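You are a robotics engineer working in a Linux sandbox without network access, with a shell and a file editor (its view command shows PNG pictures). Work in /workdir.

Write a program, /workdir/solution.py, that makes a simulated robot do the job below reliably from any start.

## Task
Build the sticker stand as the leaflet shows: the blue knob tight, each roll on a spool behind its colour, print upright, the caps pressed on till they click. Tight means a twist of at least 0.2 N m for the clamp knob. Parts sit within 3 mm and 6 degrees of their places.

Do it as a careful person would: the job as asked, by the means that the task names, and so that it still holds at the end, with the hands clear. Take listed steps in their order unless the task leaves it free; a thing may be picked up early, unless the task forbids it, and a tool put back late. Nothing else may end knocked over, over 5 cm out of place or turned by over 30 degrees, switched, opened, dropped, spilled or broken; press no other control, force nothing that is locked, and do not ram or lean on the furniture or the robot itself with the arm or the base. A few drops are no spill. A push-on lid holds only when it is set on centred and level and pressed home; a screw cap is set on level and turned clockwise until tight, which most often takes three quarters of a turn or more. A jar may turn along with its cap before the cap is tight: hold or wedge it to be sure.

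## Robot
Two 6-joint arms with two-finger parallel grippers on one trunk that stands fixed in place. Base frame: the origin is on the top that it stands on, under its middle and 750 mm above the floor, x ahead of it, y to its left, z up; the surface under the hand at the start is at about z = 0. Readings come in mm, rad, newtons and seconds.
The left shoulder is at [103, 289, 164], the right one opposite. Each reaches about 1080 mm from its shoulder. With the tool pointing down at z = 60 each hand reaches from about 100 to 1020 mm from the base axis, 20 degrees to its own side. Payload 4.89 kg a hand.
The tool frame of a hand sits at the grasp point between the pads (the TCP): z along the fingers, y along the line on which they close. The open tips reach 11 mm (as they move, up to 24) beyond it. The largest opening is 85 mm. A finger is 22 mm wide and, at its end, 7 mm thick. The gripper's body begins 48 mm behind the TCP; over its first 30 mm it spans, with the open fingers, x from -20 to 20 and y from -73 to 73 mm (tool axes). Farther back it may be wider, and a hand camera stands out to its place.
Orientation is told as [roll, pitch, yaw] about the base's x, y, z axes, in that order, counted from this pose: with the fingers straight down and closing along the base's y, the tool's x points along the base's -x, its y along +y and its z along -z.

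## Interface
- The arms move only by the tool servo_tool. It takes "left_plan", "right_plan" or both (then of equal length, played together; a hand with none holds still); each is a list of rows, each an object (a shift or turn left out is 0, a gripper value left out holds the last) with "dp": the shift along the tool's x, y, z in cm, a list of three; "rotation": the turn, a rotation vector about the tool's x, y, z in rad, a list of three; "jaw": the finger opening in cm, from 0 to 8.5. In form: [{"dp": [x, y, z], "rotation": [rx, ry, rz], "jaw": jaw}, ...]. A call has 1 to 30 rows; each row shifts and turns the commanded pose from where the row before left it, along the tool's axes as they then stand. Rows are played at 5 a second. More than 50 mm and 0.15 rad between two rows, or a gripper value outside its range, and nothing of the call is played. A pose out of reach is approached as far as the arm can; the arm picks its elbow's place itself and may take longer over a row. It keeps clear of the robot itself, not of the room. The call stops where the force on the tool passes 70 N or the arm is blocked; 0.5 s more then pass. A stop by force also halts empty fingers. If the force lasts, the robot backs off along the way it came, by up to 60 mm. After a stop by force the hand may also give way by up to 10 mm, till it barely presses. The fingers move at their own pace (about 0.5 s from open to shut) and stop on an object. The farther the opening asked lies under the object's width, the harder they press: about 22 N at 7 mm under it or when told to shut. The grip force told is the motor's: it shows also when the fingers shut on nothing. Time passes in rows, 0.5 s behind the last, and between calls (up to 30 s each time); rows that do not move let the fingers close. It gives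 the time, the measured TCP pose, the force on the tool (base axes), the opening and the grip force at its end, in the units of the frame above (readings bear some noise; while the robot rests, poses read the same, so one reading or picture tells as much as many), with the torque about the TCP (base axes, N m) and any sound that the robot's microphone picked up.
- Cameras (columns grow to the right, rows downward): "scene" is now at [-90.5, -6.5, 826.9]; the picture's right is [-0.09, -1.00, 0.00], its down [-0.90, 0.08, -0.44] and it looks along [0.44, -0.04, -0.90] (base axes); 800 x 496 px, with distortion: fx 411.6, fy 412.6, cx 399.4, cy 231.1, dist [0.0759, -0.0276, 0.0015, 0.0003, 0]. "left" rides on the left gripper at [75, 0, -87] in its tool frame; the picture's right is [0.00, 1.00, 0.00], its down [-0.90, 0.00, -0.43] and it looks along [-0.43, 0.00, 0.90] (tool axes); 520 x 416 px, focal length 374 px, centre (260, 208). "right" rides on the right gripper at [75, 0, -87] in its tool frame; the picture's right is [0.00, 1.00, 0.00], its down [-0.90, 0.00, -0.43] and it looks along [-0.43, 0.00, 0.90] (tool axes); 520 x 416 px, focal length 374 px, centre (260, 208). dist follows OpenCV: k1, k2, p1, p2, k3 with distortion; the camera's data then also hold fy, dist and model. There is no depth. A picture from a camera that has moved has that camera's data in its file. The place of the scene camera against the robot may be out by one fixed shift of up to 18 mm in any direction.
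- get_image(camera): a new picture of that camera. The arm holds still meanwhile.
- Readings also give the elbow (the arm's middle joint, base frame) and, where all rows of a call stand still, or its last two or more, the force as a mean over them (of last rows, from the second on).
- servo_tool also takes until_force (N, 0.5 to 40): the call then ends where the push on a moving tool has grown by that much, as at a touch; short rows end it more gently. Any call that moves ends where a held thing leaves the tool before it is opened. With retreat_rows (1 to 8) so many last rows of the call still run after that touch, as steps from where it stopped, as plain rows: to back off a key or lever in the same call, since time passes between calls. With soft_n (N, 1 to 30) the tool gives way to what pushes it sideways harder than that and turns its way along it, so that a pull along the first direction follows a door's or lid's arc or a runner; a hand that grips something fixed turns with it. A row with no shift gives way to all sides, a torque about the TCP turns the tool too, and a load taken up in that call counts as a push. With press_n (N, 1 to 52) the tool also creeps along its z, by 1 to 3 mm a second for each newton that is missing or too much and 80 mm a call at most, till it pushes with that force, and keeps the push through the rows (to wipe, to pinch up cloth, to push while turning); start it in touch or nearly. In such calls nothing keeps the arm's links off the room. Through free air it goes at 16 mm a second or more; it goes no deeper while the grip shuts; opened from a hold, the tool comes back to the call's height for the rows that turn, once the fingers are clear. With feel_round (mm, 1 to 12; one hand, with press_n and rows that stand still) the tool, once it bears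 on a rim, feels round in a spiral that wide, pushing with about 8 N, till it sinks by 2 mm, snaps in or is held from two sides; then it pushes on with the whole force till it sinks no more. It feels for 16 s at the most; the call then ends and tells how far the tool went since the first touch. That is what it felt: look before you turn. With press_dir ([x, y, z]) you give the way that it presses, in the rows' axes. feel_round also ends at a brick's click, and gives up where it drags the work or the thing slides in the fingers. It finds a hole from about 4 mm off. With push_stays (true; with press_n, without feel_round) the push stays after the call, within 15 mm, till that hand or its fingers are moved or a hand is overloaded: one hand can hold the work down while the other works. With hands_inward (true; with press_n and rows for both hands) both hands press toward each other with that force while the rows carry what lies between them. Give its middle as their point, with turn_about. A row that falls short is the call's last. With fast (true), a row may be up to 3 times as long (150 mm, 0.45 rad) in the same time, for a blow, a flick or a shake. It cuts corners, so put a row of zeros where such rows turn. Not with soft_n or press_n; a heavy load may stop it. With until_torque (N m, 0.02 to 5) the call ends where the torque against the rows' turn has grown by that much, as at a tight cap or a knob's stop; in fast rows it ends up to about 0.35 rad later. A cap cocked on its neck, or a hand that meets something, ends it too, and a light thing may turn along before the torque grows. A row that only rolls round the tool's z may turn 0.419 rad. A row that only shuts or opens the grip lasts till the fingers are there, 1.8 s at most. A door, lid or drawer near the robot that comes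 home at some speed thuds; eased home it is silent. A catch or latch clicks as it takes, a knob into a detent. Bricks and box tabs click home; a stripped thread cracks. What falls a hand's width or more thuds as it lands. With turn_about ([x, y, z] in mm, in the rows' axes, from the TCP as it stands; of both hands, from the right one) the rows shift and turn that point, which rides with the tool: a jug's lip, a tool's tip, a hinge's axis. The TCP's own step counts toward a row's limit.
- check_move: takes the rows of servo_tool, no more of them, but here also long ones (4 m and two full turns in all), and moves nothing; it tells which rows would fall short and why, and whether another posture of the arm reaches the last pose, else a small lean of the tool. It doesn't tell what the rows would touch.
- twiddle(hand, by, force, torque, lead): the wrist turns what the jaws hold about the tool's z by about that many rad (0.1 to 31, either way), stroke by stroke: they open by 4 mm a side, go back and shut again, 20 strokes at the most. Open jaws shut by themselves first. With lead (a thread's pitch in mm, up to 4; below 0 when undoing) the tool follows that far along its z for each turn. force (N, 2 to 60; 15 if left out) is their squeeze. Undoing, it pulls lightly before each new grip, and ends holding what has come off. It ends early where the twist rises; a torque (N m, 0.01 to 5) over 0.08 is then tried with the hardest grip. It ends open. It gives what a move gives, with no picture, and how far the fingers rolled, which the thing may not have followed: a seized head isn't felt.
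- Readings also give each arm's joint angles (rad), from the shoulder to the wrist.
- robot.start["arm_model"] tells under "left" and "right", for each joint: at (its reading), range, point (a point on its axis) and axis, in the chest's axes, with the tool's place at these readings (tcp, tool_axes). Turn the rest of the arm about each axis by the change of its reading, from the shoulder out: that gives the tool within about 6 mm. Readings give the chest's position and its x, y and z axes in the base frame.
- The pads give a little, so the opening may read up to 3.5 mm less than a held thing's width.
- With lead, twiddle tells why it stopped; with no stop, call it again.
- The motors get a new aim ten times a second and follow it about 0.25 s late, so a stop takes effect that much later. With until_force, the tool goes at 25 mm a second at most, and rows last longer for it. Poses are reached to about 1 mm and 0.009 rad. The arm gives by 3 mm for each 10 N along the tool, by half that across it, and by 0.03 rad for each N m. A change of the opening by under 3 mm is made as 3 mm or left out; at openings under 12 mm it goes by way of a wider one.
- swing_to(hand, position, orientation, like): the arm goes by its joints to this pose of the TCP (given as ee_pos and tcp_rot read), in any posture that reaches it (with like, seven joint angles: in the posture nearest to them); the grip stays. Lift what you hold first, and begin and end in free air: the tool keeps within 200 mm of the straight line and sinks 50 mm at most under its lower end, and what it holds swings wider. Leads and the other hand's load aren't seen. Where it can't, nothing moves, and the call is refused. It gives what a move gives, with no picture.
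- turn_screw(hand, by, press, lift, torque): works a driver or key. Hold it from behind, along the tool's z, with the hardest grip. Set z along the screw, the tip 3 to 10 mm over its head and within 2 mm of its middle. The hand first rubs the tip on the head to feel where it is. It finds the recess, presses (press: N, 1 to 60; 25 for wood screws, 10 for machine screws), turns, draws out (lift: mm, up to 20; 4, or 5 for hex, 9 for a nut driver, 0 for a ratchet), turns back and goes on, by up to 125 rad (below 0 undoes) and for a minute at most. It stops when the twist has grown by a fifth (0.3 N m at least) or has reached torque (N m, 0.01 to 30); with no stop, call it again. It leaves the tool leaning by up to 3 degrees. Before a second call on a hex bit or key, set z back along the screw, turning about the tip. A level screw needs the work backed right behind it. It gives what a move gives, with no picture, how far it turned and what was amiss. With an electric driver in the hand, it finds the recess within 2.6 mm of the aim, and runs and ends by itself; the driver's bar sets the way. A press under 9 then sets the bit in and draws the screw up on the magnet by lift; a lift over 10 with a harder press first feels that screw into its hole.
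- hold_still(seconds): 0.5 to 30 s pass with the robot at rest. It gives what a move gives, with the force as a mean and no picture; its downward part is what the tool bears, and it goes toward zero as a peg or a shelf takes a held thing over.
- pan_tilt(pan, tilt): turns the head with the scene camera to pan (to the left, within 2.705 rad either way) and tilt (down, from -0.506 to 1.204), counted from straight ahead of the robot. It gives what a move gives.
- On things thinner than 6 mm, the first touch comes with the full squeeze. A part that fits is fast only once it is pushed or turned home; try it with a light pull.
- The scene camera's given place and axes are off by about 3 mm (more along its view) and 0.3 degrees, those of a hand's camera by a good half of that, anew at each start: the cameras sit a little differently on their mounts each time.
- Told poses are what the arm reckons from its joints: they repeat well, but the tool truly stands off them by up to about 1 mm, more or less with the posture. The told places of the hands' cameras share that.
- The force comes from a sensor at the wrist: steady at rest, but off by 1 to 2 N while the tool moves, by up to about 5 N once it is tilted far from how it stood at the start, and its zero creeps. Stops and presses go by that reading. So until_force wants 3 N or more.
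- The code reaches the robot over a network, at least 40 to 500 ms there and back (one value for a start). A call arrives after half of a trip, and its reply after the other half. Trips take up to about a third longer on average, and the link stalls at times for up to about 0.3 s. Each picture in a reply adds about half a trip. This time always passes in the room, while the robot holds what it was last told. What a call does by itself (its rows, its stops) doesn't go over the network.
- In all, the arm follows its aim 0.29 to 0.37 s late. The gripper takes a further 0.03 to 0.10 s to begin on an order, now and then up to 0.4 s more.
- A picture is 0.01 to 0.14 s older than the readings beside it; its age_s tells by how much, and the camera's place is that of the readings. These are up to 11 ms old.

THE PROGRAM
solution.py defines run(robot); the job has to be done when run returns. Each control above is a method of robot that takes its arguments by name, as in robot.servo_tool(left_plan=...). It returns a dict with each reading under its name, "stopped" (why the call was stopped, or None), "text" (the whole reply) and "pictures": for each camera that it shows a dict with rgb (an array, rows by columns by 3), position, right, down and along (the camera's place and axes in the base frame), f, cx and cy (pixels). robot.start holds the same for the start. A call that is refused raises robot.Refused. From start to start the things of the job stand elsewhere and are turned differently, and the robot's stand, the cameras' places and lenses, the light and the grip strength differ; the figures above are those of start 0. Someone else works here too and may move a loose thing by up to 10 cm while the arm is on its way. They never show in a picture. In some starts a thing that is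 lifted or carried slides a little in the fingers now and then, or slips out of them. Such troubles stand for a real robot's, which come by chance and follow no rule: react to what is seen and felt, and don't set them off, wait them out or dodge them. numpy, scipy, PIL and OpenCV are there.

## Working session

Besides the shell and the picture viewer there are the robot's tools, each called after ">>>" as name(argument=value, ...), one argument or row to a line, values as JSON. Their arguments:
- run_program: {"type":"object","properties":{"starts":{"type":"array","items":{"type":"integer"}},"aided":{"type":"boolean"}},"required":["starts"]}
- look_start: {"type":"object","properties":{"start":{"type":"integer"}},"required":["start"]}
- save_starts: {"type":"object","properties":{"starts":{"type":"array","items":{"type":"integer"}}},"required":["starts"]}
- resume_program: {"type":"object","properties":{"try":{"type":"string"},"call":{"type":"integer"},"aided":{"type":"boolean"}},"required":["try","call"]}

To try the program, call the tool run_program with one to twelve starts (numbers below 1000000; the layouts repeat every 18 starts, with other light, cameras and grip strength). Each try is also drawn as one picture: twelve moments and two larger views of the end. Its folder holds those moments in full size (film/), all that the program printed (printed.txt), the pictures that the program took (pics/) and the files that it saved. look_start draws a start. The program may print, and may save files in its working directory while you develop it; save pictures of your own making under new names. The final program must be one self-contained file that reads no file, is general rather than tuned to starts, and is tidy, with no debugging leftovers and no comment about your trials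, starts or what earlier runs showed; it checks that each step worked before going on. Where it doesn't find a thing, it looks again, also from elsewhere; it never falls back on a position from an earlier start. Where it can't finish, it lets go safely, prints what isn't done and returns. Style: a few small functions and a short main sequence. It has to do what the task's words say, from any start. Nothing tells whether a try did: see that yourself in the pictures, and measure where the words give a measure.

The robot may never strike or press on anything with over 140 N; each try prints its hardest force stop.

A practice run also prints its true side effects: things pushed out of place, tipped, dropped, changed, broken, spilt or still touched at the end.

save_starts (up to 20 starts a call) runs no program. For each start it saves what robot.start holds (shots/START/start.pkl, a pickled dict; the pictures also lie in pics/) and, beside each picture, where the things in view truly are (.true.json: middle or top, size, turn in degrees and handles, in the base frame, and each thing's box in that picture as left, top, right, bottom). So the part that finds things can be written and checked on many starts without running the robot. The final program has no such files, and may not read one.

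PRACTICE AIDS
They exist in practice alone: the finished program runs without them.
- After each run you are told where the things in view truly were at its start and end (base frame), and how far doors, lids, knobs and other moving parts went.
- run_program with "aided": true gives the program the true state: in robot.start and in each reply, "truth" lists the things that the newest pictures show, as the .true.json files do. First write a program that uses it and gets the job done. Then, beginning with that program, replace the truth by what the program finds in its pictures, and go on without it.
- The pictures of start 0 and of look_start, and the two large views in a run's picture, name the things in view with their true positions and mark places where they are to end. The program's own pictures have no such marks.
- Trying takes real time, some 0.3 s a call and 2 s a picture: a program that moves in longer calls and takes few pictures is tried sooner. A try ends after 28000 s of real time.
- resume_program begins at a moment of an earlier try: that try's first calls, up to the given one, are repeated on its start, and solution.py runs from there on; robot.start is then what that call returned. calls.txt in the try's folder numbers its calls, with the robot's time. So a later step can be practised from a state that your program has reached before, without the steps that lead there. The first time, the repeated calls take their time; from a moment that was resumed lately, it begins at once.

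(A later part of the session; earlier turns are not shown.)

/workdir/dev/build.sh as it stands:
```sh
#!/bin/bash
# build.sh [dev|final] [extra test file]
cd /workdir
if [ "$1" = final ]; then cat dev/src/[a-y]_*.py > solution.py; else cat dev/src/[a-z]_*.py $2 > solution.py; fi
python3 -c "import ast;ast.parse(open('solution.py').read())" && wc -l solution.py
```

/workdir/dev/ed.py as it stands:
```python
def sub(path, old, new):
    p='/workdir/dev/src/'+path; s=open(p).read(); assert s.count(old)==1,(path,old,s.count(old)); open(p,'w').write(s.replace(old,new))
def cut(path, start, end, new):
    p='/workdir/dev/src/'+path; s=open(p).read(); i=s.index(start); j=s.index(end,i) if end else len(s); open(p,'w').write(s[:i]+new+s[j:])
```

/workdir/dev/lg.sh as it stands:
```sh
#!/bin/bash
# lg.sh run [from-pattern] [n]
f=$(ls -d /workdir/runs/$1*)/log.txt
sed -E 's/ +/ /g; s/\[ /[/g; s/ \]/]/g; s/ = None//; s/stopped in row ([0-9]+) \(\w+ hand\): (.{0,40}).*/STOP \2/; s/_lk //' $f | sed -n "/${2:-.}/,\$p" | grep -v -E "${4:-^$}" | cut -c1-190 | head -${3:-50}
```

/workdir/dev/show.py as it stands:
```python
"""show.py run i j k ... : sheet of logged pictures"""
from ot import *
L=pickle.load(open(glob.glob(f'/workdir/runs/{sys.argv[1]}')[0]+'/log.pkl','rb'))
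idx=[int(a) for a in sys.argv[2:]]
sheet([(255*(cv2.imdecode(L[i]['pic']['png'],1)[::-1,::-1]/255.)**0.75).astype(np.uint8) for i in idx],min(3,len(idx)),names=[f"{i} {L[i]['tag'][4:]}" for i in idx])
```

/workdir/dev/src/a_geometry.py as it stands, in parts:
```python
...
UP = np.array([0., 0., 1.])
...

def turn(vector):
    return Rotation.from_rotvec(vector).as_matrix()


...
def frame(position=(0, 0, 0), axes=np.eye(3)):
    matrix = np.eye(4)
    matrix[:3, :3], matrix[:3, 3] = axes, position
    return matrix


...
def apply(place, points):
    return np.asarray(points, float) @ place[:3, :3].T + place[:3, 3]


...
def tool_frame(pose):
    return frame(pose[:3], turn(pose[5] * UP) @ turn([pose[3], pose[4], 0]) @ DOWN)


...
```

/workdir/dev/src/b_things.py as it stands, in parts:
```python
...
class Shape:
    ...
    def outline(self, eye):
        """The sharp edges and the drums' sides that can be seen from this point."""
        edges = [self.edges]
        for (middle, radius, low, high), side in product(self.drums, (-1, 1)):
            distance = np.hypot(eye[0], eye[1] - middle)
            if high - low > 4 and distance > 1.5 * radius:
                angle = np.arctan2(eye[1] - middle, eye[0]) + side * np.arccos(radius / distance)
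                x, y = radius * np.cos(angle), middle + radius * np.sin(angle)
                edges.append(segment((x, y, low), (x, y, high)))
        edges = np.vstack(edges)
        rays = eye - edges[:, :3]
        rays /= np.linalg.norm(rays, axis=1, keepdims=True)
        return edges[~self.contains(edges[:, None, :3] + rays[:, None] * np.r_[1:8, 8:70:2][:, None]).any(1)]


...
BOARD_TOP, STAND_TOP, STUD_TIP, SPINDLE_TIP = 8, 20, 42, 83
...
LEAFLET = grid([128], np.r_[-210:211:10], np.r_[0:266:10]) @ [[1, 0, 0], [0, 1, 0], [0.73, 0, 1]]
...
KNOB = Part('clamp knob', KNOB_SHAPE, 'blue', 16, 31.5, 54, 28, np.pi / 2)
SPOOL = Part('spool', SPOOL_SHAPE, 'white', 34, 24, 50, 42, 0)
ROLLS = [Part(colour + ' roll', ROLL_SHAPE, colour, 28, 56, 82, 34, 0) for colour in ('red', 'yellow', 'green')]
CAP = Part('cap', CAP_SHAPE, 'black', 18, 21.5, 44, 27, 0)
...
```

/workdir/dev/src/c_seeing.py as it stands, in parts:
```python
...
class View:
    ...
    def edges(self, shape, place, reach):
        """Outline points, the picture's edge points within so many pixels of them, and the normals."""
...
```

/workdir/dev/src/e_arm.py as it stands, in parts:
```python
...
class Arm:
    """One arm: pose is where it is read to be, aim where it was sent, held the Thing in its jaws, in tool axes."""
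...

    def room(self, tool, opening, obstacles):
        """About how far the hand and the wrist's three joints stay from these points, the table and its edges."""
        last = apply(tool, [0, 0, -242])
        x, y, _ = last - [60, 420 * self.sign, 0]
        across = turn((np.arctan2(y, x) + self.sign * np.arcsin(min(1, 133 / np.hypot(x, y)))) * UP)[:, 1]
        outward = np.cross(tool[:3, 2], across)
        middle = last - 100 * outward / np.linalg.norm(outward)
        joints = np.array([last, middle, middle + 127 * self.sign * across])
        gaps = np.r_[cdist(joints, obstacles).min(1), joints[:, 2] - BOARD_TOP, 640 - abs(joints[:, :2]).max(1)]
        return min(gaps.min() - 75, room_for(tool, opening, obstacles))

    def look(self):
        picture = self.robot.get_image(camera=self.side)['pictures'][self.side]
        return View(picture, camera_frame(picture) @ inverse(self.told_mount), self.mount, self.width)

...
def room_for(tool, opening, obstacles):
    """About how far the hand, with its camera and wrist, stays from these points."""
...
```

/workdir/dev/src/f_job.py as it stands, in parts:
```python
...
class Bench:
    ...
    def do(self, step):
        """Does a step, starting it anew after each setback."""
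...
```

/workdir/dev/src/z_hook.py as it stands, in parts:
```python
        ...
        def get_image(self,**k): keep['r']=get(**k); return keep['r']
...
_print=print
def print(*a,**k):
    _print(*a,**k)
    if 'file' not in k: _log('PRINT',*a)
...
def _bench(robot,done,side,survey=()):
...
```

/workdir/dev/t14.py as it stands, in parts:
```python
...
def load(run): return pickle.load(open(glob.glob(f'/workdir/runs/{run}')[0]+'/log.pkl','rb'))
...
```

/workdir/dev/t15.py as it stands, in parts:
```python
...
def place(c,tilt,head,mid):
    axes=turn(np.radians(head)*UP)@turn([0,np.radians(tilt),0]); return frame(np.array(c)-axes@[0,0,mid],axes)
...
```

```bash
cd /workdir; ls runs | tail -3; grep -n -E "PRINT|FIT|twiddle|press" runs/032_start106/log.txt | sed -E 's/ +/ /g; s/\[ /[/g; s/ = None//' | cut -c1-210
```

```text
030_start106
031_start106
032_start106
54:== FIT guide bar (-55, 0, 20) None
82:== FIT guide bar (-55, 0, 20) None
106:[134.2] r press 6 ('roll', 1) ('until_torque', 0.3) -> [264.2 -40.8 66.5 0. 0. 0.58] f [-2.9, 3.9, 2.9] w 31.9 
108:[201.6] r twiddle -> [264.6 -40.4 63.2 0.01 0. -1.87] f [0.0, -0.2, 0.6] w 47.7 fingers rolled: 18.151 | strokes: 7
110:[265.9] r twiddle -> [265. -40.3 59.8 -0.01 0. -1.86] f [0.1, 0.2, 0.1] w 47.7 fingers rolled: 15.708 | strokes: 6
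112:[301.4] r twiddle -> [264.7 -40.4 59.8 -0. -0. 0.45] f [0.5, 0.5, 0.3] w 46.8 fingers rolled: 3.491 | strokes: 4 | stopped: the twist at the wrist rose to the torque asked for
123:== FIT clamp knob (-55, 0, 32) None
143:[331.7] r press 6 ('roll', 1) ('until_torque', 0.3) -> [264.4 -42.4 61.6 0. -0. 1.47] f [-0.4, 0.5, 0.2] w 31.3 stopped in row 9 (right hand): the torque grew by the amount asked; the commanded pose is now 
145:[345.5] r twiddle -> [264.5 -42.2 61.5 0. 0.01 1.46] f [0.4, 0.7, 0.3] w 45.9 fingers rolled: 0.0 | strokes: 2 | stopped: the twist at the wrist rose to the torque asked for
156:== FIT clamp knob (-55, 0, 32) None
188:== FIT spool (35, -100, 23) None
220:== FIT spool (35, 0, 23) None
248:== FIT spool (35, 0, 23) None
280:== FIT spool (35, 100, 23) None
319:== FIT red roll (35, 100, 27) None
351:== FIT yellow roll (35, 0, 27) None
379:== FIT yellow roll (35, 0, 27) None
411:== FIT green roll (35, -100, 27) None
435:[669.7] l press 45 -> [353.9 59.6 97.6 0. 0. 0. ] f [-0.6, 0.4, 2.3] w 22.0 
444:== FIT cap (35, 100, 71) None
469:[710.1] l press 45 -> [354.3 -40.5 97.5 -0. -0. 0. ] f [-1.7, -2.2, 3.7] w 22.0 
478:== FIT cap (35, 0, 71) None
498:[738.1] l press 45 -> [353.9 -40.7 97.6 0. -0. 0. ] f [-1.2, 1.6, 4.2] w 22.0 
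507:== FIT cap (35, 0, 71) None
534:[778.8] l press 45 -> [354.8 -140.6 97.3 0. 0. 0. ] f [-0.5, 0.7, 1.6] w 21.1 
543:== FIT cap (35, -100, 71) None
```

```bash
cd /workdir/dev; cat > /tmp/t.py <<'EOF'
def _test(robot):
    kinds={KNOB,SPOOL,ROLLS[0],CAP}
    b,steps=_bench(robot,0,'left',kinds); b.upset=set(kinds)
    for step in steps:
        try: b.do(step)
        except Setback as e: print('GAVE UP',e)
EOF
./build.sh dev /tmp/t.py; tail -5 ../runs/024_start104/log.txt | cut -c1-200
```

```text
1059 solution.py
look 24 _lk survey
  survey [ 210. -230.] {} yello[ 285 -225    8] green[ 380 -225    7] cap[ 195 -226   24]t119h26 cap[ 205 -300    6] cap[ 280 -315    6]
[242.4] l go [ 239.8  -230.3   140.      0.      0.45    0.  ] = None -> [ 240.1  -230.6   139.7     0.      0.45    0.  ] f [0.0, -1.3, -2.1] w 84.7 
look 25 _lk survey
  survey [ 210. -230.] {'height': 140} yello[ 285 -225    8] cap[ 195 -226   25]t119h26 cap[ 205 -300    8] cap[ 280 -314    8]
```

>>> resume_program(
  try="024_start104",
  call=222,
  aided=true,
)

```text
start 104: the program ran to its end; ended at 1259 s after 823 calls; force stops 0; side effects: none; picture: runs/033_start104/film.png
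truly, at the start (base frame, mm): roll spool middle [360.0, 250.0, 32.0], turned -90.0 degrees; red sticker roll middle [365.0, -320.0, 28.0], turned -90.0 degrees; roll spool middle [235.0, 255.0, 32.0], turned -90.0 degrees; yellow sticker roll middle [285.0, -225.0, 28.0], turned -90.0 degrees; roll spool middle [300.0, 360.0, 32.0], turned -90.0 degrees; green sticker roll middle [380.0, -225.0, 28.0], turned -90.0 degrees; guide bar middle [188.0, 10.0, 34.0], turned -90.0 degrees; spindle cap middle [200.0, -225.0, 19.0], turned -90.0 degrees; spindle cap middle [205.0, -300.0, 19.0], turned -90.0 degrees; spindle cap middle [280.0, -315.0, 19.0], turned -90.0 degrees; leaflet middle [545.0, 10.0, 133.0], turned -90.0 degrees; sticker stand base middle [320.0, 10.0, 45.0], turned -90.0 degrees; sticker kit board middle [295.0, 10.0, 19.0], turned -90.0 degrees
truly, at the end (base frame, mm): roll spool middle [356.0, 110.0, 47.0], turned 90.0 degrees; red sticker roll middle [355.0, 109.0, 47.0], turned -106.0 degrees; roll spool middle [356.0, -90.0, 47.0], turned -90.0 degrees; yellow sticker roll middle [355.0, 10.0, 47.0], turned -90.0 degrees; roll spool middle [355.0, 9.0, 47.0], turned -90.0 degrees; green sticker roll middle [356.0, -91.0, 47.0], turned -90.0 degrees; guide bar middle [265.0, 10.0, 46.0], turned -90.0 degrees; spindle cap middle [355.0, -90.0, 81.0], turned -61.0 degrees; spindle cap middle [355.0, 10.0, 81.0], turned -90.0 degrees; spindle cap middle [355.0, 110.0, 81.0], turned -90.0 degrees; clamp knob middle [265.0, 10.0, 41.0], turned 117.0 degrees; sticker stand base middle [320.0, 10.0, 45.0], turned -90.0 degrees; sticker kit board middle [295.0, 10.0, 19.0], turned -90.0 degrees; leaflet middle [554.0, 12.0, 133.0], turned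 -92.0 degrees
clamp knob: there is no way to grip it
clamp knob: it has to be stood up and gripped anew
spool: it has to be stood up and gripped anew
red roll: it has to be stood up and gripped anew
cap: it has to be stood up and gripped anew
```

```bash
cd /workdir/dev; python3 - <<'EOF'
import pickle
for run in ('024_start104','033_start104'):
    L=pickle.load(open(f'/workdir/runs/{run}/log.pkl','rb')); last=None
    for l in L:
        t=[t for t in (l.get('truth') or []) if 'leaflet' in t['name']]
        if t:
            if (t[0]['centre'],t[0]['yaw'])!=last: print(run,l['i'],l['tag'],t[0]['centre'],t[0]['yaw'],'prev seen',prev if last else None)
            last=(t[0]['centre'],t[0]['yaw']); prev=l['i']
EOF
cd ..; dev/lg.sh 033 'FIT guide' 42 'unreachable| jaw ' | cut -c1-170
```

```text
024_start104 0 _lk calibrate [545.0, 10.0, 133.0] -90.0 prev seen None
033_start104 0 _lk calibrate [545.0, 10.0, 133.0] -90.0 prev seen None
033_start104 53 _lk find_stand [554.0, 12.0, 133.0] -92.0 prev seen 52
== FIT guide bar (-55, 0, 20) None
[340.3] l go [207.36 370.52 280. 0. 0.45 0.] -> [206.9 370.3 280.3 -0. 0.44 0.] f [0.4, -1.7, -2.5] w 85.1 
look 11 survey
 survey [177. 371.] {} clamp[178 370 3] spool[301 359 4]
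[344.8] l go [208. 369.97 140. 0. 0.45 0.] -> [207.8 370.5 140.7 0. 0.45 0.] f [0.1, -1.2, -2.2] w 85.1 
look 12 survey
 survey [178. 370.] {'height': 140} clamp[178 370 6] spool[234 255 10]t2h-96
[348.8] l go [370 170 350 0 0 0] -> [370.5 169.7 349.4 0. 0.01 -0.] f [-0.4, 0.4, -1.0] w 85.1 
[351.5] l go [270 115 670 0 0 0] -> [269.8 114.3 669.6 0. 0. 0.] f [0.3, 0.6, -1.1] w 85.1 
[354.1] r go [370 -170 350 0 0 0] -> [370.1 -170.1 350.3 0. 0. -0.] f [-0.1, -0.3, 0.0] w 84.7 
[357.0] r go [300. 0. 280. 0. 0.45 -0.] -> [299.6 0.3 279.9 -0. 0.44 0.] f [-0.3, -0.4, 0.0] w 84.7 
look 13 calibrate
 mount [0.47 -0.69 -1.28]
[361.6] r go [370 -170 350 0 0 0] -> [370.3 -169.5 349.8 0. 0.01 -0.] f [-0.6, 0.6, -1.0] w 84.7 
[364.2] r go [270 -115 670 0 0 0] -> [269.9 -115. 669.7 -0. -0. -0.] f [-0.4, -0.1, -1.1] w 84.7 
[366.8] l go [370 170 350 0 0 0] -> [370. 169.7 351.1 0. 0. 0.] f [-0.2, 0.1, 0.2] w 85.1 
[369.7] l go [300. 0. 280. 0. 0.45 0.] -> [299.3 -0. 279.8 0.01 0.45 0.] f [-0.1, -1.0, -2.0] w 85.1 
look 14 calibrate
 mount [1.28 2.02 -0.66]
[380.3] l go [370 170 350 0 0 0] -> [370.1 170.2 350.1 -0. 0. -0.] f [-0.5, 0.4, -1.1] w 85.1 
[382.9] l go [270 115 670 0 0 0] -> [269.5 116.2 669.8 -0. -0. -0.] f [-0.5, 0.4, -1.1] w 85.1 
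[385.4] r go [370 -170 350 0 0 0] -> [369.3 -169.9 349.7 -0. 0. -0.] f [-0.3, 0.0, -0.4] w 84.7 
[388.4] r go [300. 0. 280. 0. 0.45 -0.] -> [299. -0.1 279.7 0. 0.44 0.] f [0.1, -0.1, -0.1] w 84.7 
look 15 calibrate
 mount [0.54 -0.71 -1.29]
== FIT clamp knob (-55, 0, 32) RAISED
PRINT clamp knob: there is no way to grip it
[396.9] r go [319.01 -0.01 320.56 0. 0.44 0.] -> [319.2 -0. 320.4 0. 0.45 0.] f [-0.2, 0.0, -0.5] w 84.7 
[397.8] r go [319.01 -0.01 320.56 0. 0.44 0.] -> [318.9 -0. 320.3 0. 0.45 0.] f [-0.6, -0.6, -0.4] w 84.7 
[400.1] r go [300. 0. 280. 0. 0.45 -0.] -> [299.4 0.2 279.7 0. 0.45 0.] f [-0.2, 0.2, 0.3] w 84.7 
look 16 find_stand
[403.8] r go [264.58 10.69 150. 0. 0. 1.57] -> [264.3 10.9 149.7 -0. 0. 1.57] f [-0.2, -0.4, -0.3] w 84.7 
look 17 look_at_stand
 stand [320.88 9.06 1.39] tilt 0.0 yaw 0.1 score 0.98
 follow clamp knob LOST [267.14 10.45 37.21] tilt 6.9 yaw -0.1 d [1.26 1.48 -0.18] score 0.17
[407.7] r go [329. -0.1 280. 0. 0.45 -0.] -> [328.8 -0.4 280. -0. 0.45 -0.] f [0.0, 0.1, 0.0] w 84.7 
look 18 survey
 survey [299. -0.] {} yello[285 -225 11] green[380 -225 10] spool[237 249 11]
[412.7] r go [208.45 370.19 280. 0. 0.45 -0.] -> [208.3 369.8 280. -0. 0.44 -0.01] f [-0.5, -0.5, 0.1] w 84.7 
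look 19 survey
 survey [178. 370.] {} clamp[179 370 3] spool[302 360 5] spool[236 253 5]
[416.5] r go [208.97 370.11 140. 0. 0.45 -0.] -> [209.7 369.6 140.6 -0. 0.45 -0.] f [-0.2, 0.3, 0.1] w 84.7 
```

```bash
cd /workdir; dev/lg.sh 033 'look 19 ' 36 'unreachable| jaw ' | cut -c1-170; echo ...; dev/lg.sh 033 'look 51 ' 22 'unreachable' | cut -c1-170; cd dev; python3 show.py '033*' 11 12 20 50 51 52
```

```text
look 19 survey
 survey [178. 370.] {} clamp[179 370 3] spool[302 360 5] spool[236 253 5]
[416.5] r go [208.97 370.11 140. 0. 0.45 -0.] -> [209.7 369.6 140.6 -0. 0.45 -0.] f [-0.2, 0.3, 0.1] w 84.7 
look 20 survey
 survey [179. 370.] {'height': 140} clamp[179 370 8] spool[301 360 9]
[424.1] r go [370 -170 350 0 0 0] -> [370.4 -170.2 348.5 0.01 0. -0.] f [0.1, 0.2, -0.5] w 84.7 
[426.7] r go [270 -115 670 0 0 0] -> [270.2 -114.9 669.6 -0. -0. -0.] f [-0.4, 0.0, -0.6] w 84.7 
[429.3] l go [370 170 350 0 0 0] -> [370.5 170.4 349.2 0. 0. -0.] f [-0.5, -0.1, -0.1] w 85.1 
[432.2] l go [300. 0. 280. 0. 0.45 0.] -> [299.1 0. 279. 0. 0.45 0.] f [-0.5, -0.7, -2.5] w 85.1 
look 21 calibrate
 mount [1.25 2.01 -0.66]
[442.8] l go [370 170 350 0 0 0] -> [370.3 170.3 349.5 -0. 0. 0.] f [-0.6, -0.2, -1.1] w 85.1 
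[445.4] l go [270 115 670 0 0 0] -> [269.2 115. 670.1 -0. -0. -0.] f [-1.1, 0.6, -1.0] w 85.1 
[447.9] r go [370 -170 350 0 0 0] -> [370.4 -170.1 350. -0. 0. 0.] f [-0.7, 0.2, 0.3] w 84.7 
[450.9] r go [300. 0. 280. 0. 0.45 -0.] -> [300.3 0.2 279.4 -0. 0.44 0.] f [-0.4, -0.1, 0.6] w 84.7 
look 22 calibrate
 mount [0.57 -0.71 -1.29]
[460.6] r go [188.79 358.99 135. -0. -0.25 2.3] -> [188.4 359.3 135.5 0. -0.25 2.31] f [-0.1, 0.0, 0.2] w 84.7 
look 23 pick
 follow clamp knob OK [179.29 369.73 10.21] tilt 0.0 yaw -0.0 d [0.66 -0.53 2.41] score 0.81
[466.5] r go [188.37 357.58 135. -0. -0.25 2.21] -> [188.4 358.3 135.6 -0. -0.25 2.21] f [-0.4, -0.1, 0.6] w 84.7 
[470.8] r probe [188.37 357.58 80.76 -0. -0.25 2.21] ('step', 10) = False -> [188.7 357.4 81.2 -0. -0.25 2.21] f [-0.5, 0.5, 1.2] w 54.0 
[473.4] r probe [181.7 366.5 37.16 -0. -0.25 2.21] ('step', 10) = False -> [182. 366.5 37.3 -0. -0.25 2.21] f [-0.4, 0.2, 1.0] w 54.0 
look 24 pick
 follow clamp knob OK [178.81 370.08 9.48] tilt 0.0 yaw -0.0 d [-0.48 0.36 -0.73] score 0.78
== FIT clamp knob (-55, 0, 32) RAISED
PRINT clamp knob: it has to be stood up and gripped anew
[477.0] r go [181.7 366.5 160. -0. -0.25 2.21] 25 -> [182.1 366.2 160.1 -0. -0.25 2.21] f [-0.2, 0.3, -0.4] w 31.5 
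[478.0] r go [197.71 364.66 160. 0. -0.25 2.09] 25 -> [198. 365.4 160.1 -0. -0.25 2.09] f [-1.3, 0.3, 0.5] w 31.5 
[482.7] r probe [197.71 364.66 62.52 0. -0.25 2.09] ('step', 10) = False -> [198.2 364.4 63.4 -0. -0.25 2.09] f [-0.8, 0.0, 0.5] w 31.5 
[485.2] r probe [197.71 364.66 10. 0. -0.25 2.09] ('step', 4) = True -> [198.4 364.6 37.5 -0. -0.25 2.09] f [0.0, 0.6, 1.5] w 31.5 STOP the force on the tool changed by a
[487.6] r go [203.34 354.91 81.07 0. -0.25 2.09] -> [203.5 354.6 80.7 -0. -0.25 2.09] f [-0.4, 0.2, 0.3] w 53.6 
[488.8] r go [203.34 354.91 135. 0. -0.25 2.09] -> [204.3 354.9 135.8 -0. -0.25 2.09] f [-0.2, 0.2, 0.5] w 53.6 
[494.3] r go [300. 0. 280. 0. 0.45 -0.] -> [299.5 0.5 280.2 0. 0.45 0.] f [-0.3, 0.7, 0.0] w 85.1 
look 25 find_stand
[497.9] r go [265.88 8.97 150. 0. 0. 1.57] -> [265.3 9.1 149.6 0. 0. 1.57] f [0.0, 0.1, 0.2] w 85.1 
...
look 51 pick
 follow spool OK [373.04 248.06 38.] tilt 118.8 yaw 121.7 d [0.36 1.88 -1.49] score 0.82
[810.4] r go [389.31 216.63 135. -0. -0.25 2.05] -> [389.4 216.4 135.4 -0. -0.25 2.05] f [-0.4, 0.4, 0.6] w 84.7 
[811.8] r jaw 46 -> [389.4 216.4 135.4 -0. -0.25 2.05] f [-0.4, 0.1, 0.6] w 46.0 
[814.6] r probe [389.31 216.63 83.63 -0. -0.25 2.05] ('step', 10) = False -> [389.5 216.6 84.1 -0. -0.25 2.05] f [0.2, -0.4, 1.6] w 46.0 
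[817.2] r probe [384.19 226.52 40.03 -0. -0.25 2.05] ('step', 10) = False -> [384.3 227. 40.1 0. -0.25 2.05] f [-0.1, 0.0, 1.3] w 46.0 
look 52 pick
 follow spool OK [373.71 246.7 41.13] tilt 118.9 yaw 121.5 d [0.67 -1.36 3.12] score 0.59
[819.7] r jaw 0 -> [384.5 226.7 40.4 0. -0.25 2.05] f [0.0, -0.5, 1.7] w 23.6 
== FIT spool (35, 100, 23) RAISED
PRINT spool: it has to be stood up and gripped anew
[827.4] r go [384.19 226.52 160. -0. -0.25 2.05] 25 -> [384.5 226.3 159.9 0. -0.25 2.05] f [-0.1, -0.5, 0.2] w 23.6 
[832.0] r go [248.85 309.17 160. 0. 1.05 0.] 25 -> [249.1 309.3 160.4 0. 1.05 0.] f [0.2, -0.2, 0.6] w 23.6 
[836.0] r probe [248.85 309.17 80.82 0. 1.05 0.] ('step', 10) = False -> [248.8 309.5 81.5 0. 1.05 0.] f [-0.1, 0.2, 1.1] w 23.6 
[838.3] r probe [248.85 309.17 10. 0. 1.05 0.] ('step', 4) = True -> [248.5 309.9 57.9 -0. 1.05 0.] f [0.2, 0.5, 3.2] w 23.6 the right forearm leant on something, up to 5
[839.5] r jaw 46 -> [248.5 309.9 57.9 0. 1.05 0.] f [0.1, 0.3, 1.8] w 46.4 
[840.7] r go [287.89 309.17 80.29 0. 1.05 0.] -> [287.5 309.2 80.3 0. 1.05 -0.] f [-1.0, -0.3, 1.0] w 46.4 
[842.1] r go [287.89 309.17 135. 0. 1.05 0.] -> [288.1 309.5 134.3 -0. 1.05 -0.] f [-0.2, -0.1, 0.7] w 46.4 
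[843.3] r jaw 85 -> [287.7 309.6 134.5 0. 1.05 0.] f [-0.2, 0.0, 0.5] w 85.1 
[846.0] r go [300. 0. 280. 0. 0.45 -0.] -> [299.3 -0.3 279.6 0. 0.44 -0.] f [0.0, 0.0, 0.1] w 85.1 
look 53 find_stand
[848.0] r go [355.02 109.29 150. 0. 0. 0.] -> [355.1 108.5 150. -0. 0.01 0.] f [0.2, -0.6, 0.5] w 85.1 
```

View /tmp/m.png

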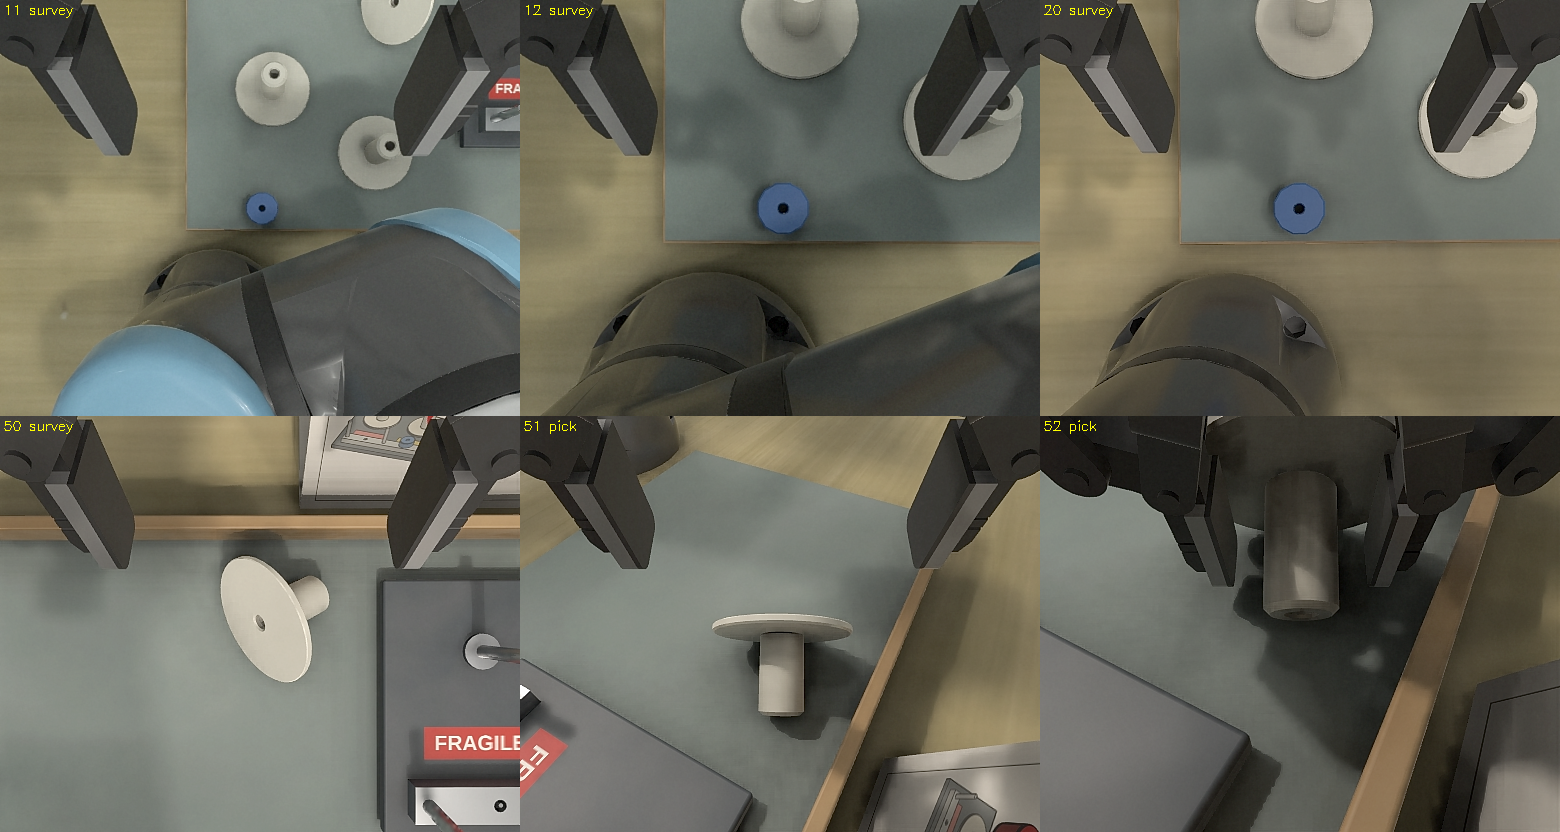

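```bash
cd /workdir/dev; grep -n "leant" ../runs/*/log.txt | sed -E 's/ +/ /g' | cut -c1-330; python3 - <<'EOF'
from ed import *
cut('e_arm.py','''    def room(self, tool''','''    def look(self):''','''    def links(self, tool):
        """Points along the arm, from the wrist's last joint to the elbow, with the tool in this place."""
        shoulder, last = np.array([60, 420 * self.sign, 164]), apply(tool, [0, 0, -242])
        x, y, _ = last - shoulder
        across = turn((np.arctan2(y, x) + self.sign * np.arcsin(min(1, 133 / np.hypot(x, y)))) * UP)[:, 1]
        middle = last - 100 * unit(np.cross(tool[:3, 2], across))
        first = middle + 127 * self.sign * across
        half = (first - shoulder) / 2
        elbow = shoulder + half + unit(np.cross(half, across)) * np.sqrt(max(408 ** 2 - half @ half, 0))
        return np.vstack([last, middle, np.linspace(first, elbow, 7)])

    def room(self, tool, opening, obstacles):
        """About how far the hand and the arm stay from these points, the table and its edges."""
        links = self.links(tool)
        gaps = np.r_[cdist(links, obstacles).min(1), links[:, 2] - BOARD_TOP, 640 - abs(links[:, :2]).max(1)]
        return min(gaps.min() - 75, room_for(tool, opening, obstacles))

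''')
sub('a_geometry.py','''def turn(vector):''','''def unit(vector):
    return vector / np.linalg.norm(vector, axis=-1, keepdims=True)


def turn(vector):''')
sub('b_things.py','''        rays = eye - edges[:, :3]
        rays /= np.linalg.norm(rays, axis=1, keepdims=True)
''','''        rays = unit(eye - edges[:, :3])
''')
EOF
cat > /tmp/a.py <<'EOF'
import sys; sys.path.insert(0,'/workdir/dev')
from ot import *
a=Arm.__new__(Arm); a.sign=-1
print(a.links(tool_frame(np.array([266.2,-41.2,67.3,0,0,1.57])))[[0,1,2,-1]],'elbow told [80.1,-391.2,588.1]')
print(a.links(tool_frame(np.array([557.6,-63.1,314.9,0,0,0])))[[0,1,2,-1]],'elbow told [154.9, -372.0, 576.0]')
stand=frame([320,10,0]); leaf=apply(stand,LEAFLET); print('leaflet',leaf.min(0),leaf.max(0))
for z in (160,81,57.9):
    l=a.links(tool_frame(np.array([248.5,309.9,z,0,1.05,0]))); print(z,l[:5].round(),cdist(l,leaf).min(1))
EOF
python3 /tmp/a.py; python3 - <<'EOF'
import json,glob
for t in json.load(open(glob.glob('/workdir/shots/*/pics/*scene*.true.json')[0])) if True else []:
    if 'leaflet' in str(t): print(t)
EOF
```

```text
../runs/023_start104/log.txt:122:[107.4] r probe [379.43 339.41 10. 0. 1.05 -1.57] ('step', 4) = True -> [373.6 331.2 75.6 0.01 1.05 -1.57] f [-0.5, 0.9, 2.1] w 23.9 the right forearm leant on something, up to 77 N | hardest press of base, trunk or arm so far: 75 N | stops so far: 1 | stopped in row 7 (right hand): the arm was b
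../runs/033_start104/log.txt:563:[838.3] r probe [248.85 309.17 10. 0. 1.05 0. ] ('step', 4) = True -> [248.5 309.9 57.9 -0. 1.05 0. ] f [0.2, 0.5, 3.2] w 23.6 the right forearm leant on something, up to 5 N | stopped in row 8 (right hand): the force on the tool changed by as much as was asked; the commanded pose now lies on the
[[ 266.2   -41.2   309.3 ]
 [ 193.63 -110.01  309.3 ]
 [ 281.02 -202.16  309.3 ]
 [  56.55 -419.13  571.98]] elbow told [80.1,-391.2,588.1]
[[ 557.6   -63.1   556.9 ]
 [ 465.62 -102.34  556.9 ]
 [ 515.46 -219.16  556.9 ]
 [ 141.4  -382.01  561.99]] elbow told [154.9, -372.0, 576.0]
leaflet [ 448. -200.    0.] [637.8 220.  260. ]
160 [[458. 310. 280.]
 [417. 256. 353.]
 [517. 178. 353.]
 [476. 124. 358.]
 [434.  70. 363.]] [180.87 236.63 152.87 188.89 224.8  260.86 296.83 332.8  368.85]
81 [[458. 310. 201.]
 [417. 256. 274.]
 [517. 178. 274.]
 [477. 125. 290.]
 [436.  73. 305.]] [142.4  190.73 106.27 147.79 189.2  230.64 272.12 313.59 355.  ]
57.9 [[458. 310. 178.]
 [417. 256. 251.]
 [517. 178. 251.]
 [477. 126. 269.]
 [437.  74. 287.]] [132.06 177.31  92.71 135.36 178.05 220.76 263.39 306.07 348.8 ]
```

```bash
cd /workdir/dev; python3 - <<'EOF'
import pickle
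L=pickle.load(open('/workdir/runs/033_start104/log.pkl','rb'))
for i in (52,53): print([t for t in L[i]['truth'] if 'leaflet' in t['name']])
EOF
grep -n -E " (83[2-9]|840)\.[0-9] s" ../runs/033_start104/calls.txt; cat > /tmp/t.py <<'EOF'
def _test(robot):
    r=robot.hold_still(seconds=0.5); m=robot.start['arm_model']['right']; q=r['right_joint angles']
    pts=np.array(m['point'],float); T=np.eye(4); out=[]
    for p,ax,a0,a in zip(pts,m['axis'],m['at'],q):
        out.append(apply(T,p)+r['chest position']); T=T@frame(p)@frame(axes=turn(np.array(ax)*(a-a0)))@frame(-p)
    _print(np.round(out),apply(T,m['tcp'])+r['chest position'],r['right_ee_pos'],r['right_elbow'])
    robot.pan_tilt(pan=0.2,tilt=0.9); cv2.imwrite('scene_now.png',robot.get_image(camera='scene')['pictures']['scene']['rgb'][...,::-1])
    cv2.imwrite('left_now.png',robot.get_image(camera='left')['pictures']['left']['rgb'][...,::-1])
EOF
./build.sh dev /tmp/t.py
```

```text
[{'name': 'leaflet', 'centre': [545.0, 10.0, 133.0], 'size': [420.0, 193.0, 265.0], 'yaw': -90.0, 'tilt': 0, 'foot_top_z': [0.0, 265.0]}]
[{'name': 'leaflet', 'centre': [554.0, 12.0, 133.0], 'size': [420.0, 193.0, 265.0], 'yaw': -92.0, 'tilt': 0, 'foot_top_z': [0.0, 265.0]}]
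756:756 832.0 s servo_tool
757:757 836.0 s servo_tool
758:758 838.3 s servo_tool
759:759 839.5 s servo_tool
760:760 840.7 s servo_tool
1070 solution.py
```

```bash
cd /workdir; ls; ls dev dev/src; cat dev/build.sh; wc -l dev/src/*; cat dev/src/a_geometry.py dev/src/b_things.py
```

```text
dev
pics
runs
shots
show_truth.py
solution.py
start0
dev:
aided2.py
arm2.py
baseline1.py
build.sh
cache.pkl
cache.py
cal0.py
ed.py
fix0.npy
geo.py
lg.py
lg.sh
mont.py
old
ot.py
see.py
show.py
src
t10.py
t11.py
t12.py
t13.py
t14.py
t15.py
t16.py
t17.py
t2.py
t3.py
t4.py
t5.py
t6.py
t7.py
t8.py
t9.py
tst.py

dev/src:
a_geometry.py
b_things.py
c_seeing.py
d_finding.py
e_arm.py
f_job.py
z_hook.py
#!/bin/bash
# build.sh [dev|final] [extra test file]
cd /workdir
if [ "$1" = final ]; then cat dev/src/[a-y]_*.py > solution.py; else cat dev/src/[a-z]_*.py $2 > solution.py; fi
python3 -c "import ast;ast.parse(open('solution.py').read())" && wc -l solution.py
   88 dev/src/a_geometry.py
  102 dev/src/b_things.py
  113 dev/src/c_seeing.py
  144 dev/src/d_finding.py
  195 dev/src/e_arm.py
  339 dev/src/f_job.py
   81 dev/src/z_hook.py
 1062 total
"""Builds the sticker stand: guide bar, clamp knob, three spools, three rolls, three caps.

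Lengths are in mm and angles in rad. A place is a 4x4 frame in the base frame; that of a part has its origin in the
middle of its foot and z along its bore. A pose of a hand is (x, y, z, roll, lean, yaw), all angles zero with the
fingers straight down. Things are found by fitting their edges to the pictures of the hand's camera.
"""
from collections import namedtuple
from contextlib import suppress
from itertools import combinations, product

import cv2
import numpy as np
from scipy.ndimage import map_coordinates
from scipy.optimize import least_squares
from scipy.spatial import cKDTree
from scipy.spatial.distance import cdist
from scipy.spatial.transform import Rotation

DOWN = np.diag([-1., 1., -1.])
UP = np.array([0., 0., 1.])


class Setback(Exception):
    """A step went wrong and may be tried again."""


# ---------------------------------------------------------------- geometry

def unit(vector):
    return vector / np.linalg.norm(vector, axis=-1, keepdims=True)


def turn(vector):
    return Rotation.from_rotvec(vector).as_matrix()


def turn_of(matrix):
    return Rotation.from_matrix(matrix).as_rotvec()


def frame(position=(0, 0, 0), axes=np.eye(3)):
    matrix = np.eye(4)
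    matrix[:3, :3], matrix[:3, 3] = axes, position
    return matrix


def inverse(place):
    return frame(-place[:3, 3] @ place[:3, :3], place[:3, :3].T)


def apply(place, points):
    return np.asarray(points, float) @ place[:3, :3].T + place[:3, 3]


def nudged(place, change):
    return frame(place[:3, 3] + change[:3], turn(change[3:]) @ place[:3, :3])


def apart(place, other):
    """The level distance between two places."""
    return np.linalg.norm(place[:2, 3] - other[:2, 3])


def tilt_of(place):
    return np.arccos(np.clip(place[2, 2], -1, 1))


def upright(place):
    """The place with its tilt taken out."""
    return frame(place[:3, 3], turn(np.arctan2(place[1, 0] - place[0, 1], place[0, 0] + place[1, 1]) * UP))


def raised(place, height):
    return frame(height * UP) @ place


def tool_frame(pose):
    return frame(pose[:3], turn(pose[5] * UP) @ turn([pose[3], pose[4], 0]) @ DOWN)


def at_height(pose, z):
    return np.r_[pose[:2], z, pose[3:]]


def grid(*spans):
    return np.stack(np.meshgrid(*spans), -1).reshape(-1, len(spans))


# ---------------------------------------------------------------- what the things look like

def segment(start, end, spacing=4):
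    """Points along an edge, each followed by the edge's direction there."""
    start, way = np.array(start, float), np.subtract(end, start)
    length = np.linalg.norm(way)
    count = max(2, int(length / spacing))
    points = start + np.outer((np.arange(count) + 0.5) / count, way)
    return np.hstack([points, np.tile(way / length, (count, 1))])


def ring(radius, z, y=0):
    angle = np.linspace(0, 2 * np.pi, int(12 + 1.2 * radius), endpoint=False)
    cos, sin = np.cos(angle), np.sin(angle)
    return np.column_stack([radius * cos, y + radius * sin, z + 0 * cos, -sin, cos, 0 * cos])


def rectangle(x, y, z, half_x, half_y):
    corners = [(x + i * half_x, y + j * half_y, z) for i, j in ((1, 1), (-1, 1), (-1, -1), (1, -1), (1, 1))]
    return np.vstack([segment(a, b) for a, b in zip(corners, corners[1:])])


class Shape:
    """Sharp edges on a body of upright drums (y, radius, low, high) and a block (half x, half y, height)."""

    def __init__(self, edges, drums=(), block=(0, 0, 0)):
        self.edges, self.drums, self.block = np.vstack(edges), drums, block
        points = grid(np.r_[-40:41:4], np.r_[-144:145:4], np.r_[2:53:4])
        self.body = points[self.contains(points, 1.5)]
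        self.middle = UP * self.body[:, 2].mean() if len(self.body) else None

    def contains(self, points, margin=-0.4):
        x, y, z = np.moveaxis(points, -1, 0)
        half_x, half_y, height = self.block
        inside = (abs(x) < half_x + margin) & (abs(y) < half_y + margin) & (z > -margin) & (z < height + margin)
        for middle, radius, low, high in self.drums:
            inside |= (np.hypot(x, y - middle) < radius + margin) & (z > low - margin) & (z < high + margin)
        return inside

    def lowest(self, place):
        return apply(place, self.edges[:, :3])[:, 2].min()

    def outline(self, eye):
        """The sharp edges and the drums' sides that can be seen from this point."""
        edges = [self.edges]
        for (middle, radius, low, high), side in product(self.drums, (-1, 1)):
            distance = np.hypot(eye[0], eye[1] - middle)
            if high - low > 4 and distance > 1.5 * radius:
                angle = np.arctan2(eye[1] - middle, eye[0]) + side * np.arccos(radius / distance)
                x, y = radius * np.cos(angle), middle + radius * np.sin(angle)
                edges.append(segment((x, y, low), (x, y, high)))
        edges = np.vstack(edges)
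        rays = unit(eye - edges[:, :3])
        return edges[~self.contains(edges[:, None, :3] + rays[:, None] * np.r_[1:8, 8:70:2][:, None]).any(1)]


def tip_length(opening):
    return np.interp(opening, [22, 32, 56, 85], [24, 23.4, 19.8, 10.9])


PAD_EDGES = [((-11, 42.55, -25), (-11, 42.55, 6)), ((-7, 42.55, 11.26), (8, 42.55, 11.26)),
             ((11, 43.96, -25), (11, 43.96, 9)), ((11, 49.05, -25), (11, 49.05, 9)),
             ((11, 44.5, -26.3), (11, 48.5, -26.3)), ((11, 43, 11.25), (11, 48, 11.25))]
OPEN_FINGERS = Shape([segment(*np.multiply(edge, (1, side, 1)), 1.5) for edge in PAD_EDGES for side in (-1, 1)])

# The stand's frame lies on the table under its middle, with x from the labels toward the spindles.
LANES, HOLES, POSTS = (-100, 0, 100), (-95, 0, 95), (-135, -53, 53, 135)
LABEL_X, SPINDLE_X, STUD_X = -22, 35, -55
BOARD_TOP, STAND_TOP, STUD_TIP, SPINDLE_TIP = 8, 20, 42, 83
PRINT_PITCH = 2 * np.pi * 28 / 3
LABELS = Shape([rectangle(LABEL_X, y, STAND_TOP + 0.3, 10, 35) for y in LANES])
PLATE = grid(np.r_[-80:81:8], np.r_[-160:161:8], [STAND_TOP])
PINS = np.vstack([grid([SPINDLE_X], LANES, np.r_[SPINDLE_TIP:20:-6]), grid([STUD_X], HOLES, np.r_[STUD_TIP:20:-6])])
RAIL = grid([105, 115], np.r_[-440:441:8], np.r_[14:39:8])
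BOARD_EDGE = rectangle(-25, 0, BOARD_TOP, 140, 440)[:, :3]
LEAFLET = grid([128], np.r_[-210:211:10], np.r_[0:266:10]) @ [[1, 0, 0], [0, 1, 0], [0.73, 0, 1]]

# size: the radius of its coloured patch; width: between the jaws; opening: of the jaws as they come;
# grip: the height of the TCP over its foot; yaw: of the hand as it sets the part on.
Part = namedtuple('Part', 'name shape colour size width opening grip yaw')
BAR_SHAPE = Shape([rectangle(0, 0, 12, 11, 145), *(ring(3.4, 12, y) for y in HOLES), *(ring(3.5, 52, y) for y in POSTS)],
                  [(y, 4, 12, 52) for y in POSTS], (11, 145, 12))
KNOB_SHAPE = Shape([ring(14.7, 18), ring(15.65, 16.85), ring(15.65, 5.2), ring(3.3, 17.5), ring(6.8, 0), ring(3, 0)],
                   [(0, 6.8, 0, 5), (0, 15.6, 5, 17.3)])
SPOOL_SHAPE = Shape([ring(38.05, 2.3), ring(10, 47), ring(12, 45), ring(4.4, 46), ring(4.4, 0.3)],
                    [(0, 37.5, 0.5, 2.8), (0, 12, 2, 45.5)])
ROLL_SHAPE = Shape([ring(27.8, 0.6), ring(27.8, 39.45), *(ring(r, z) for r in (12.5, 14.5) for z in (0, 40))],
                   [(0, 28, 0.4, 39.5)])
CAP_SHAPE = Shape([ring(20, 0.9), ring(8.95, 21), ring(10.75, 18.8), ring(4.7, 0)],
                  [(0, 19.5, 0, 1.5), (0, 10.9, 1, 19.3)])
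BAR = Part('guide bar', BAR_SHAPE, 'white', 9, 22, 42, 27, np.pi / 2)
KNOB = Part('clamp knob', KNOB_SHAPE, 'blue', 16, 31.5, 54, 28, np.pi / 2)
SPOOL = Part('spool', SPOOL_SHAPE, 'white', 34, 24, 50, 42, 0)
ROLLS = [Part(colour + ' roll', ROLL_SHAPE, colour, 28, 56, 82, 34, 0) for colour in ('red', 'yellow', 'green')]
CAP = Part('cap', CAP_SHAPE, 'black', 18, 21.5, 44, 27, 0)

# seat: where the part's foot ends, in the stand's frame; tip: the top of the pin that it goes on;
# lowered: the height down to which its foot goes without a twist or a push.
Step = namedtuple('Step', 'part seat tip lowered')
Thing = namedtuple('Thing', 'part place')
```

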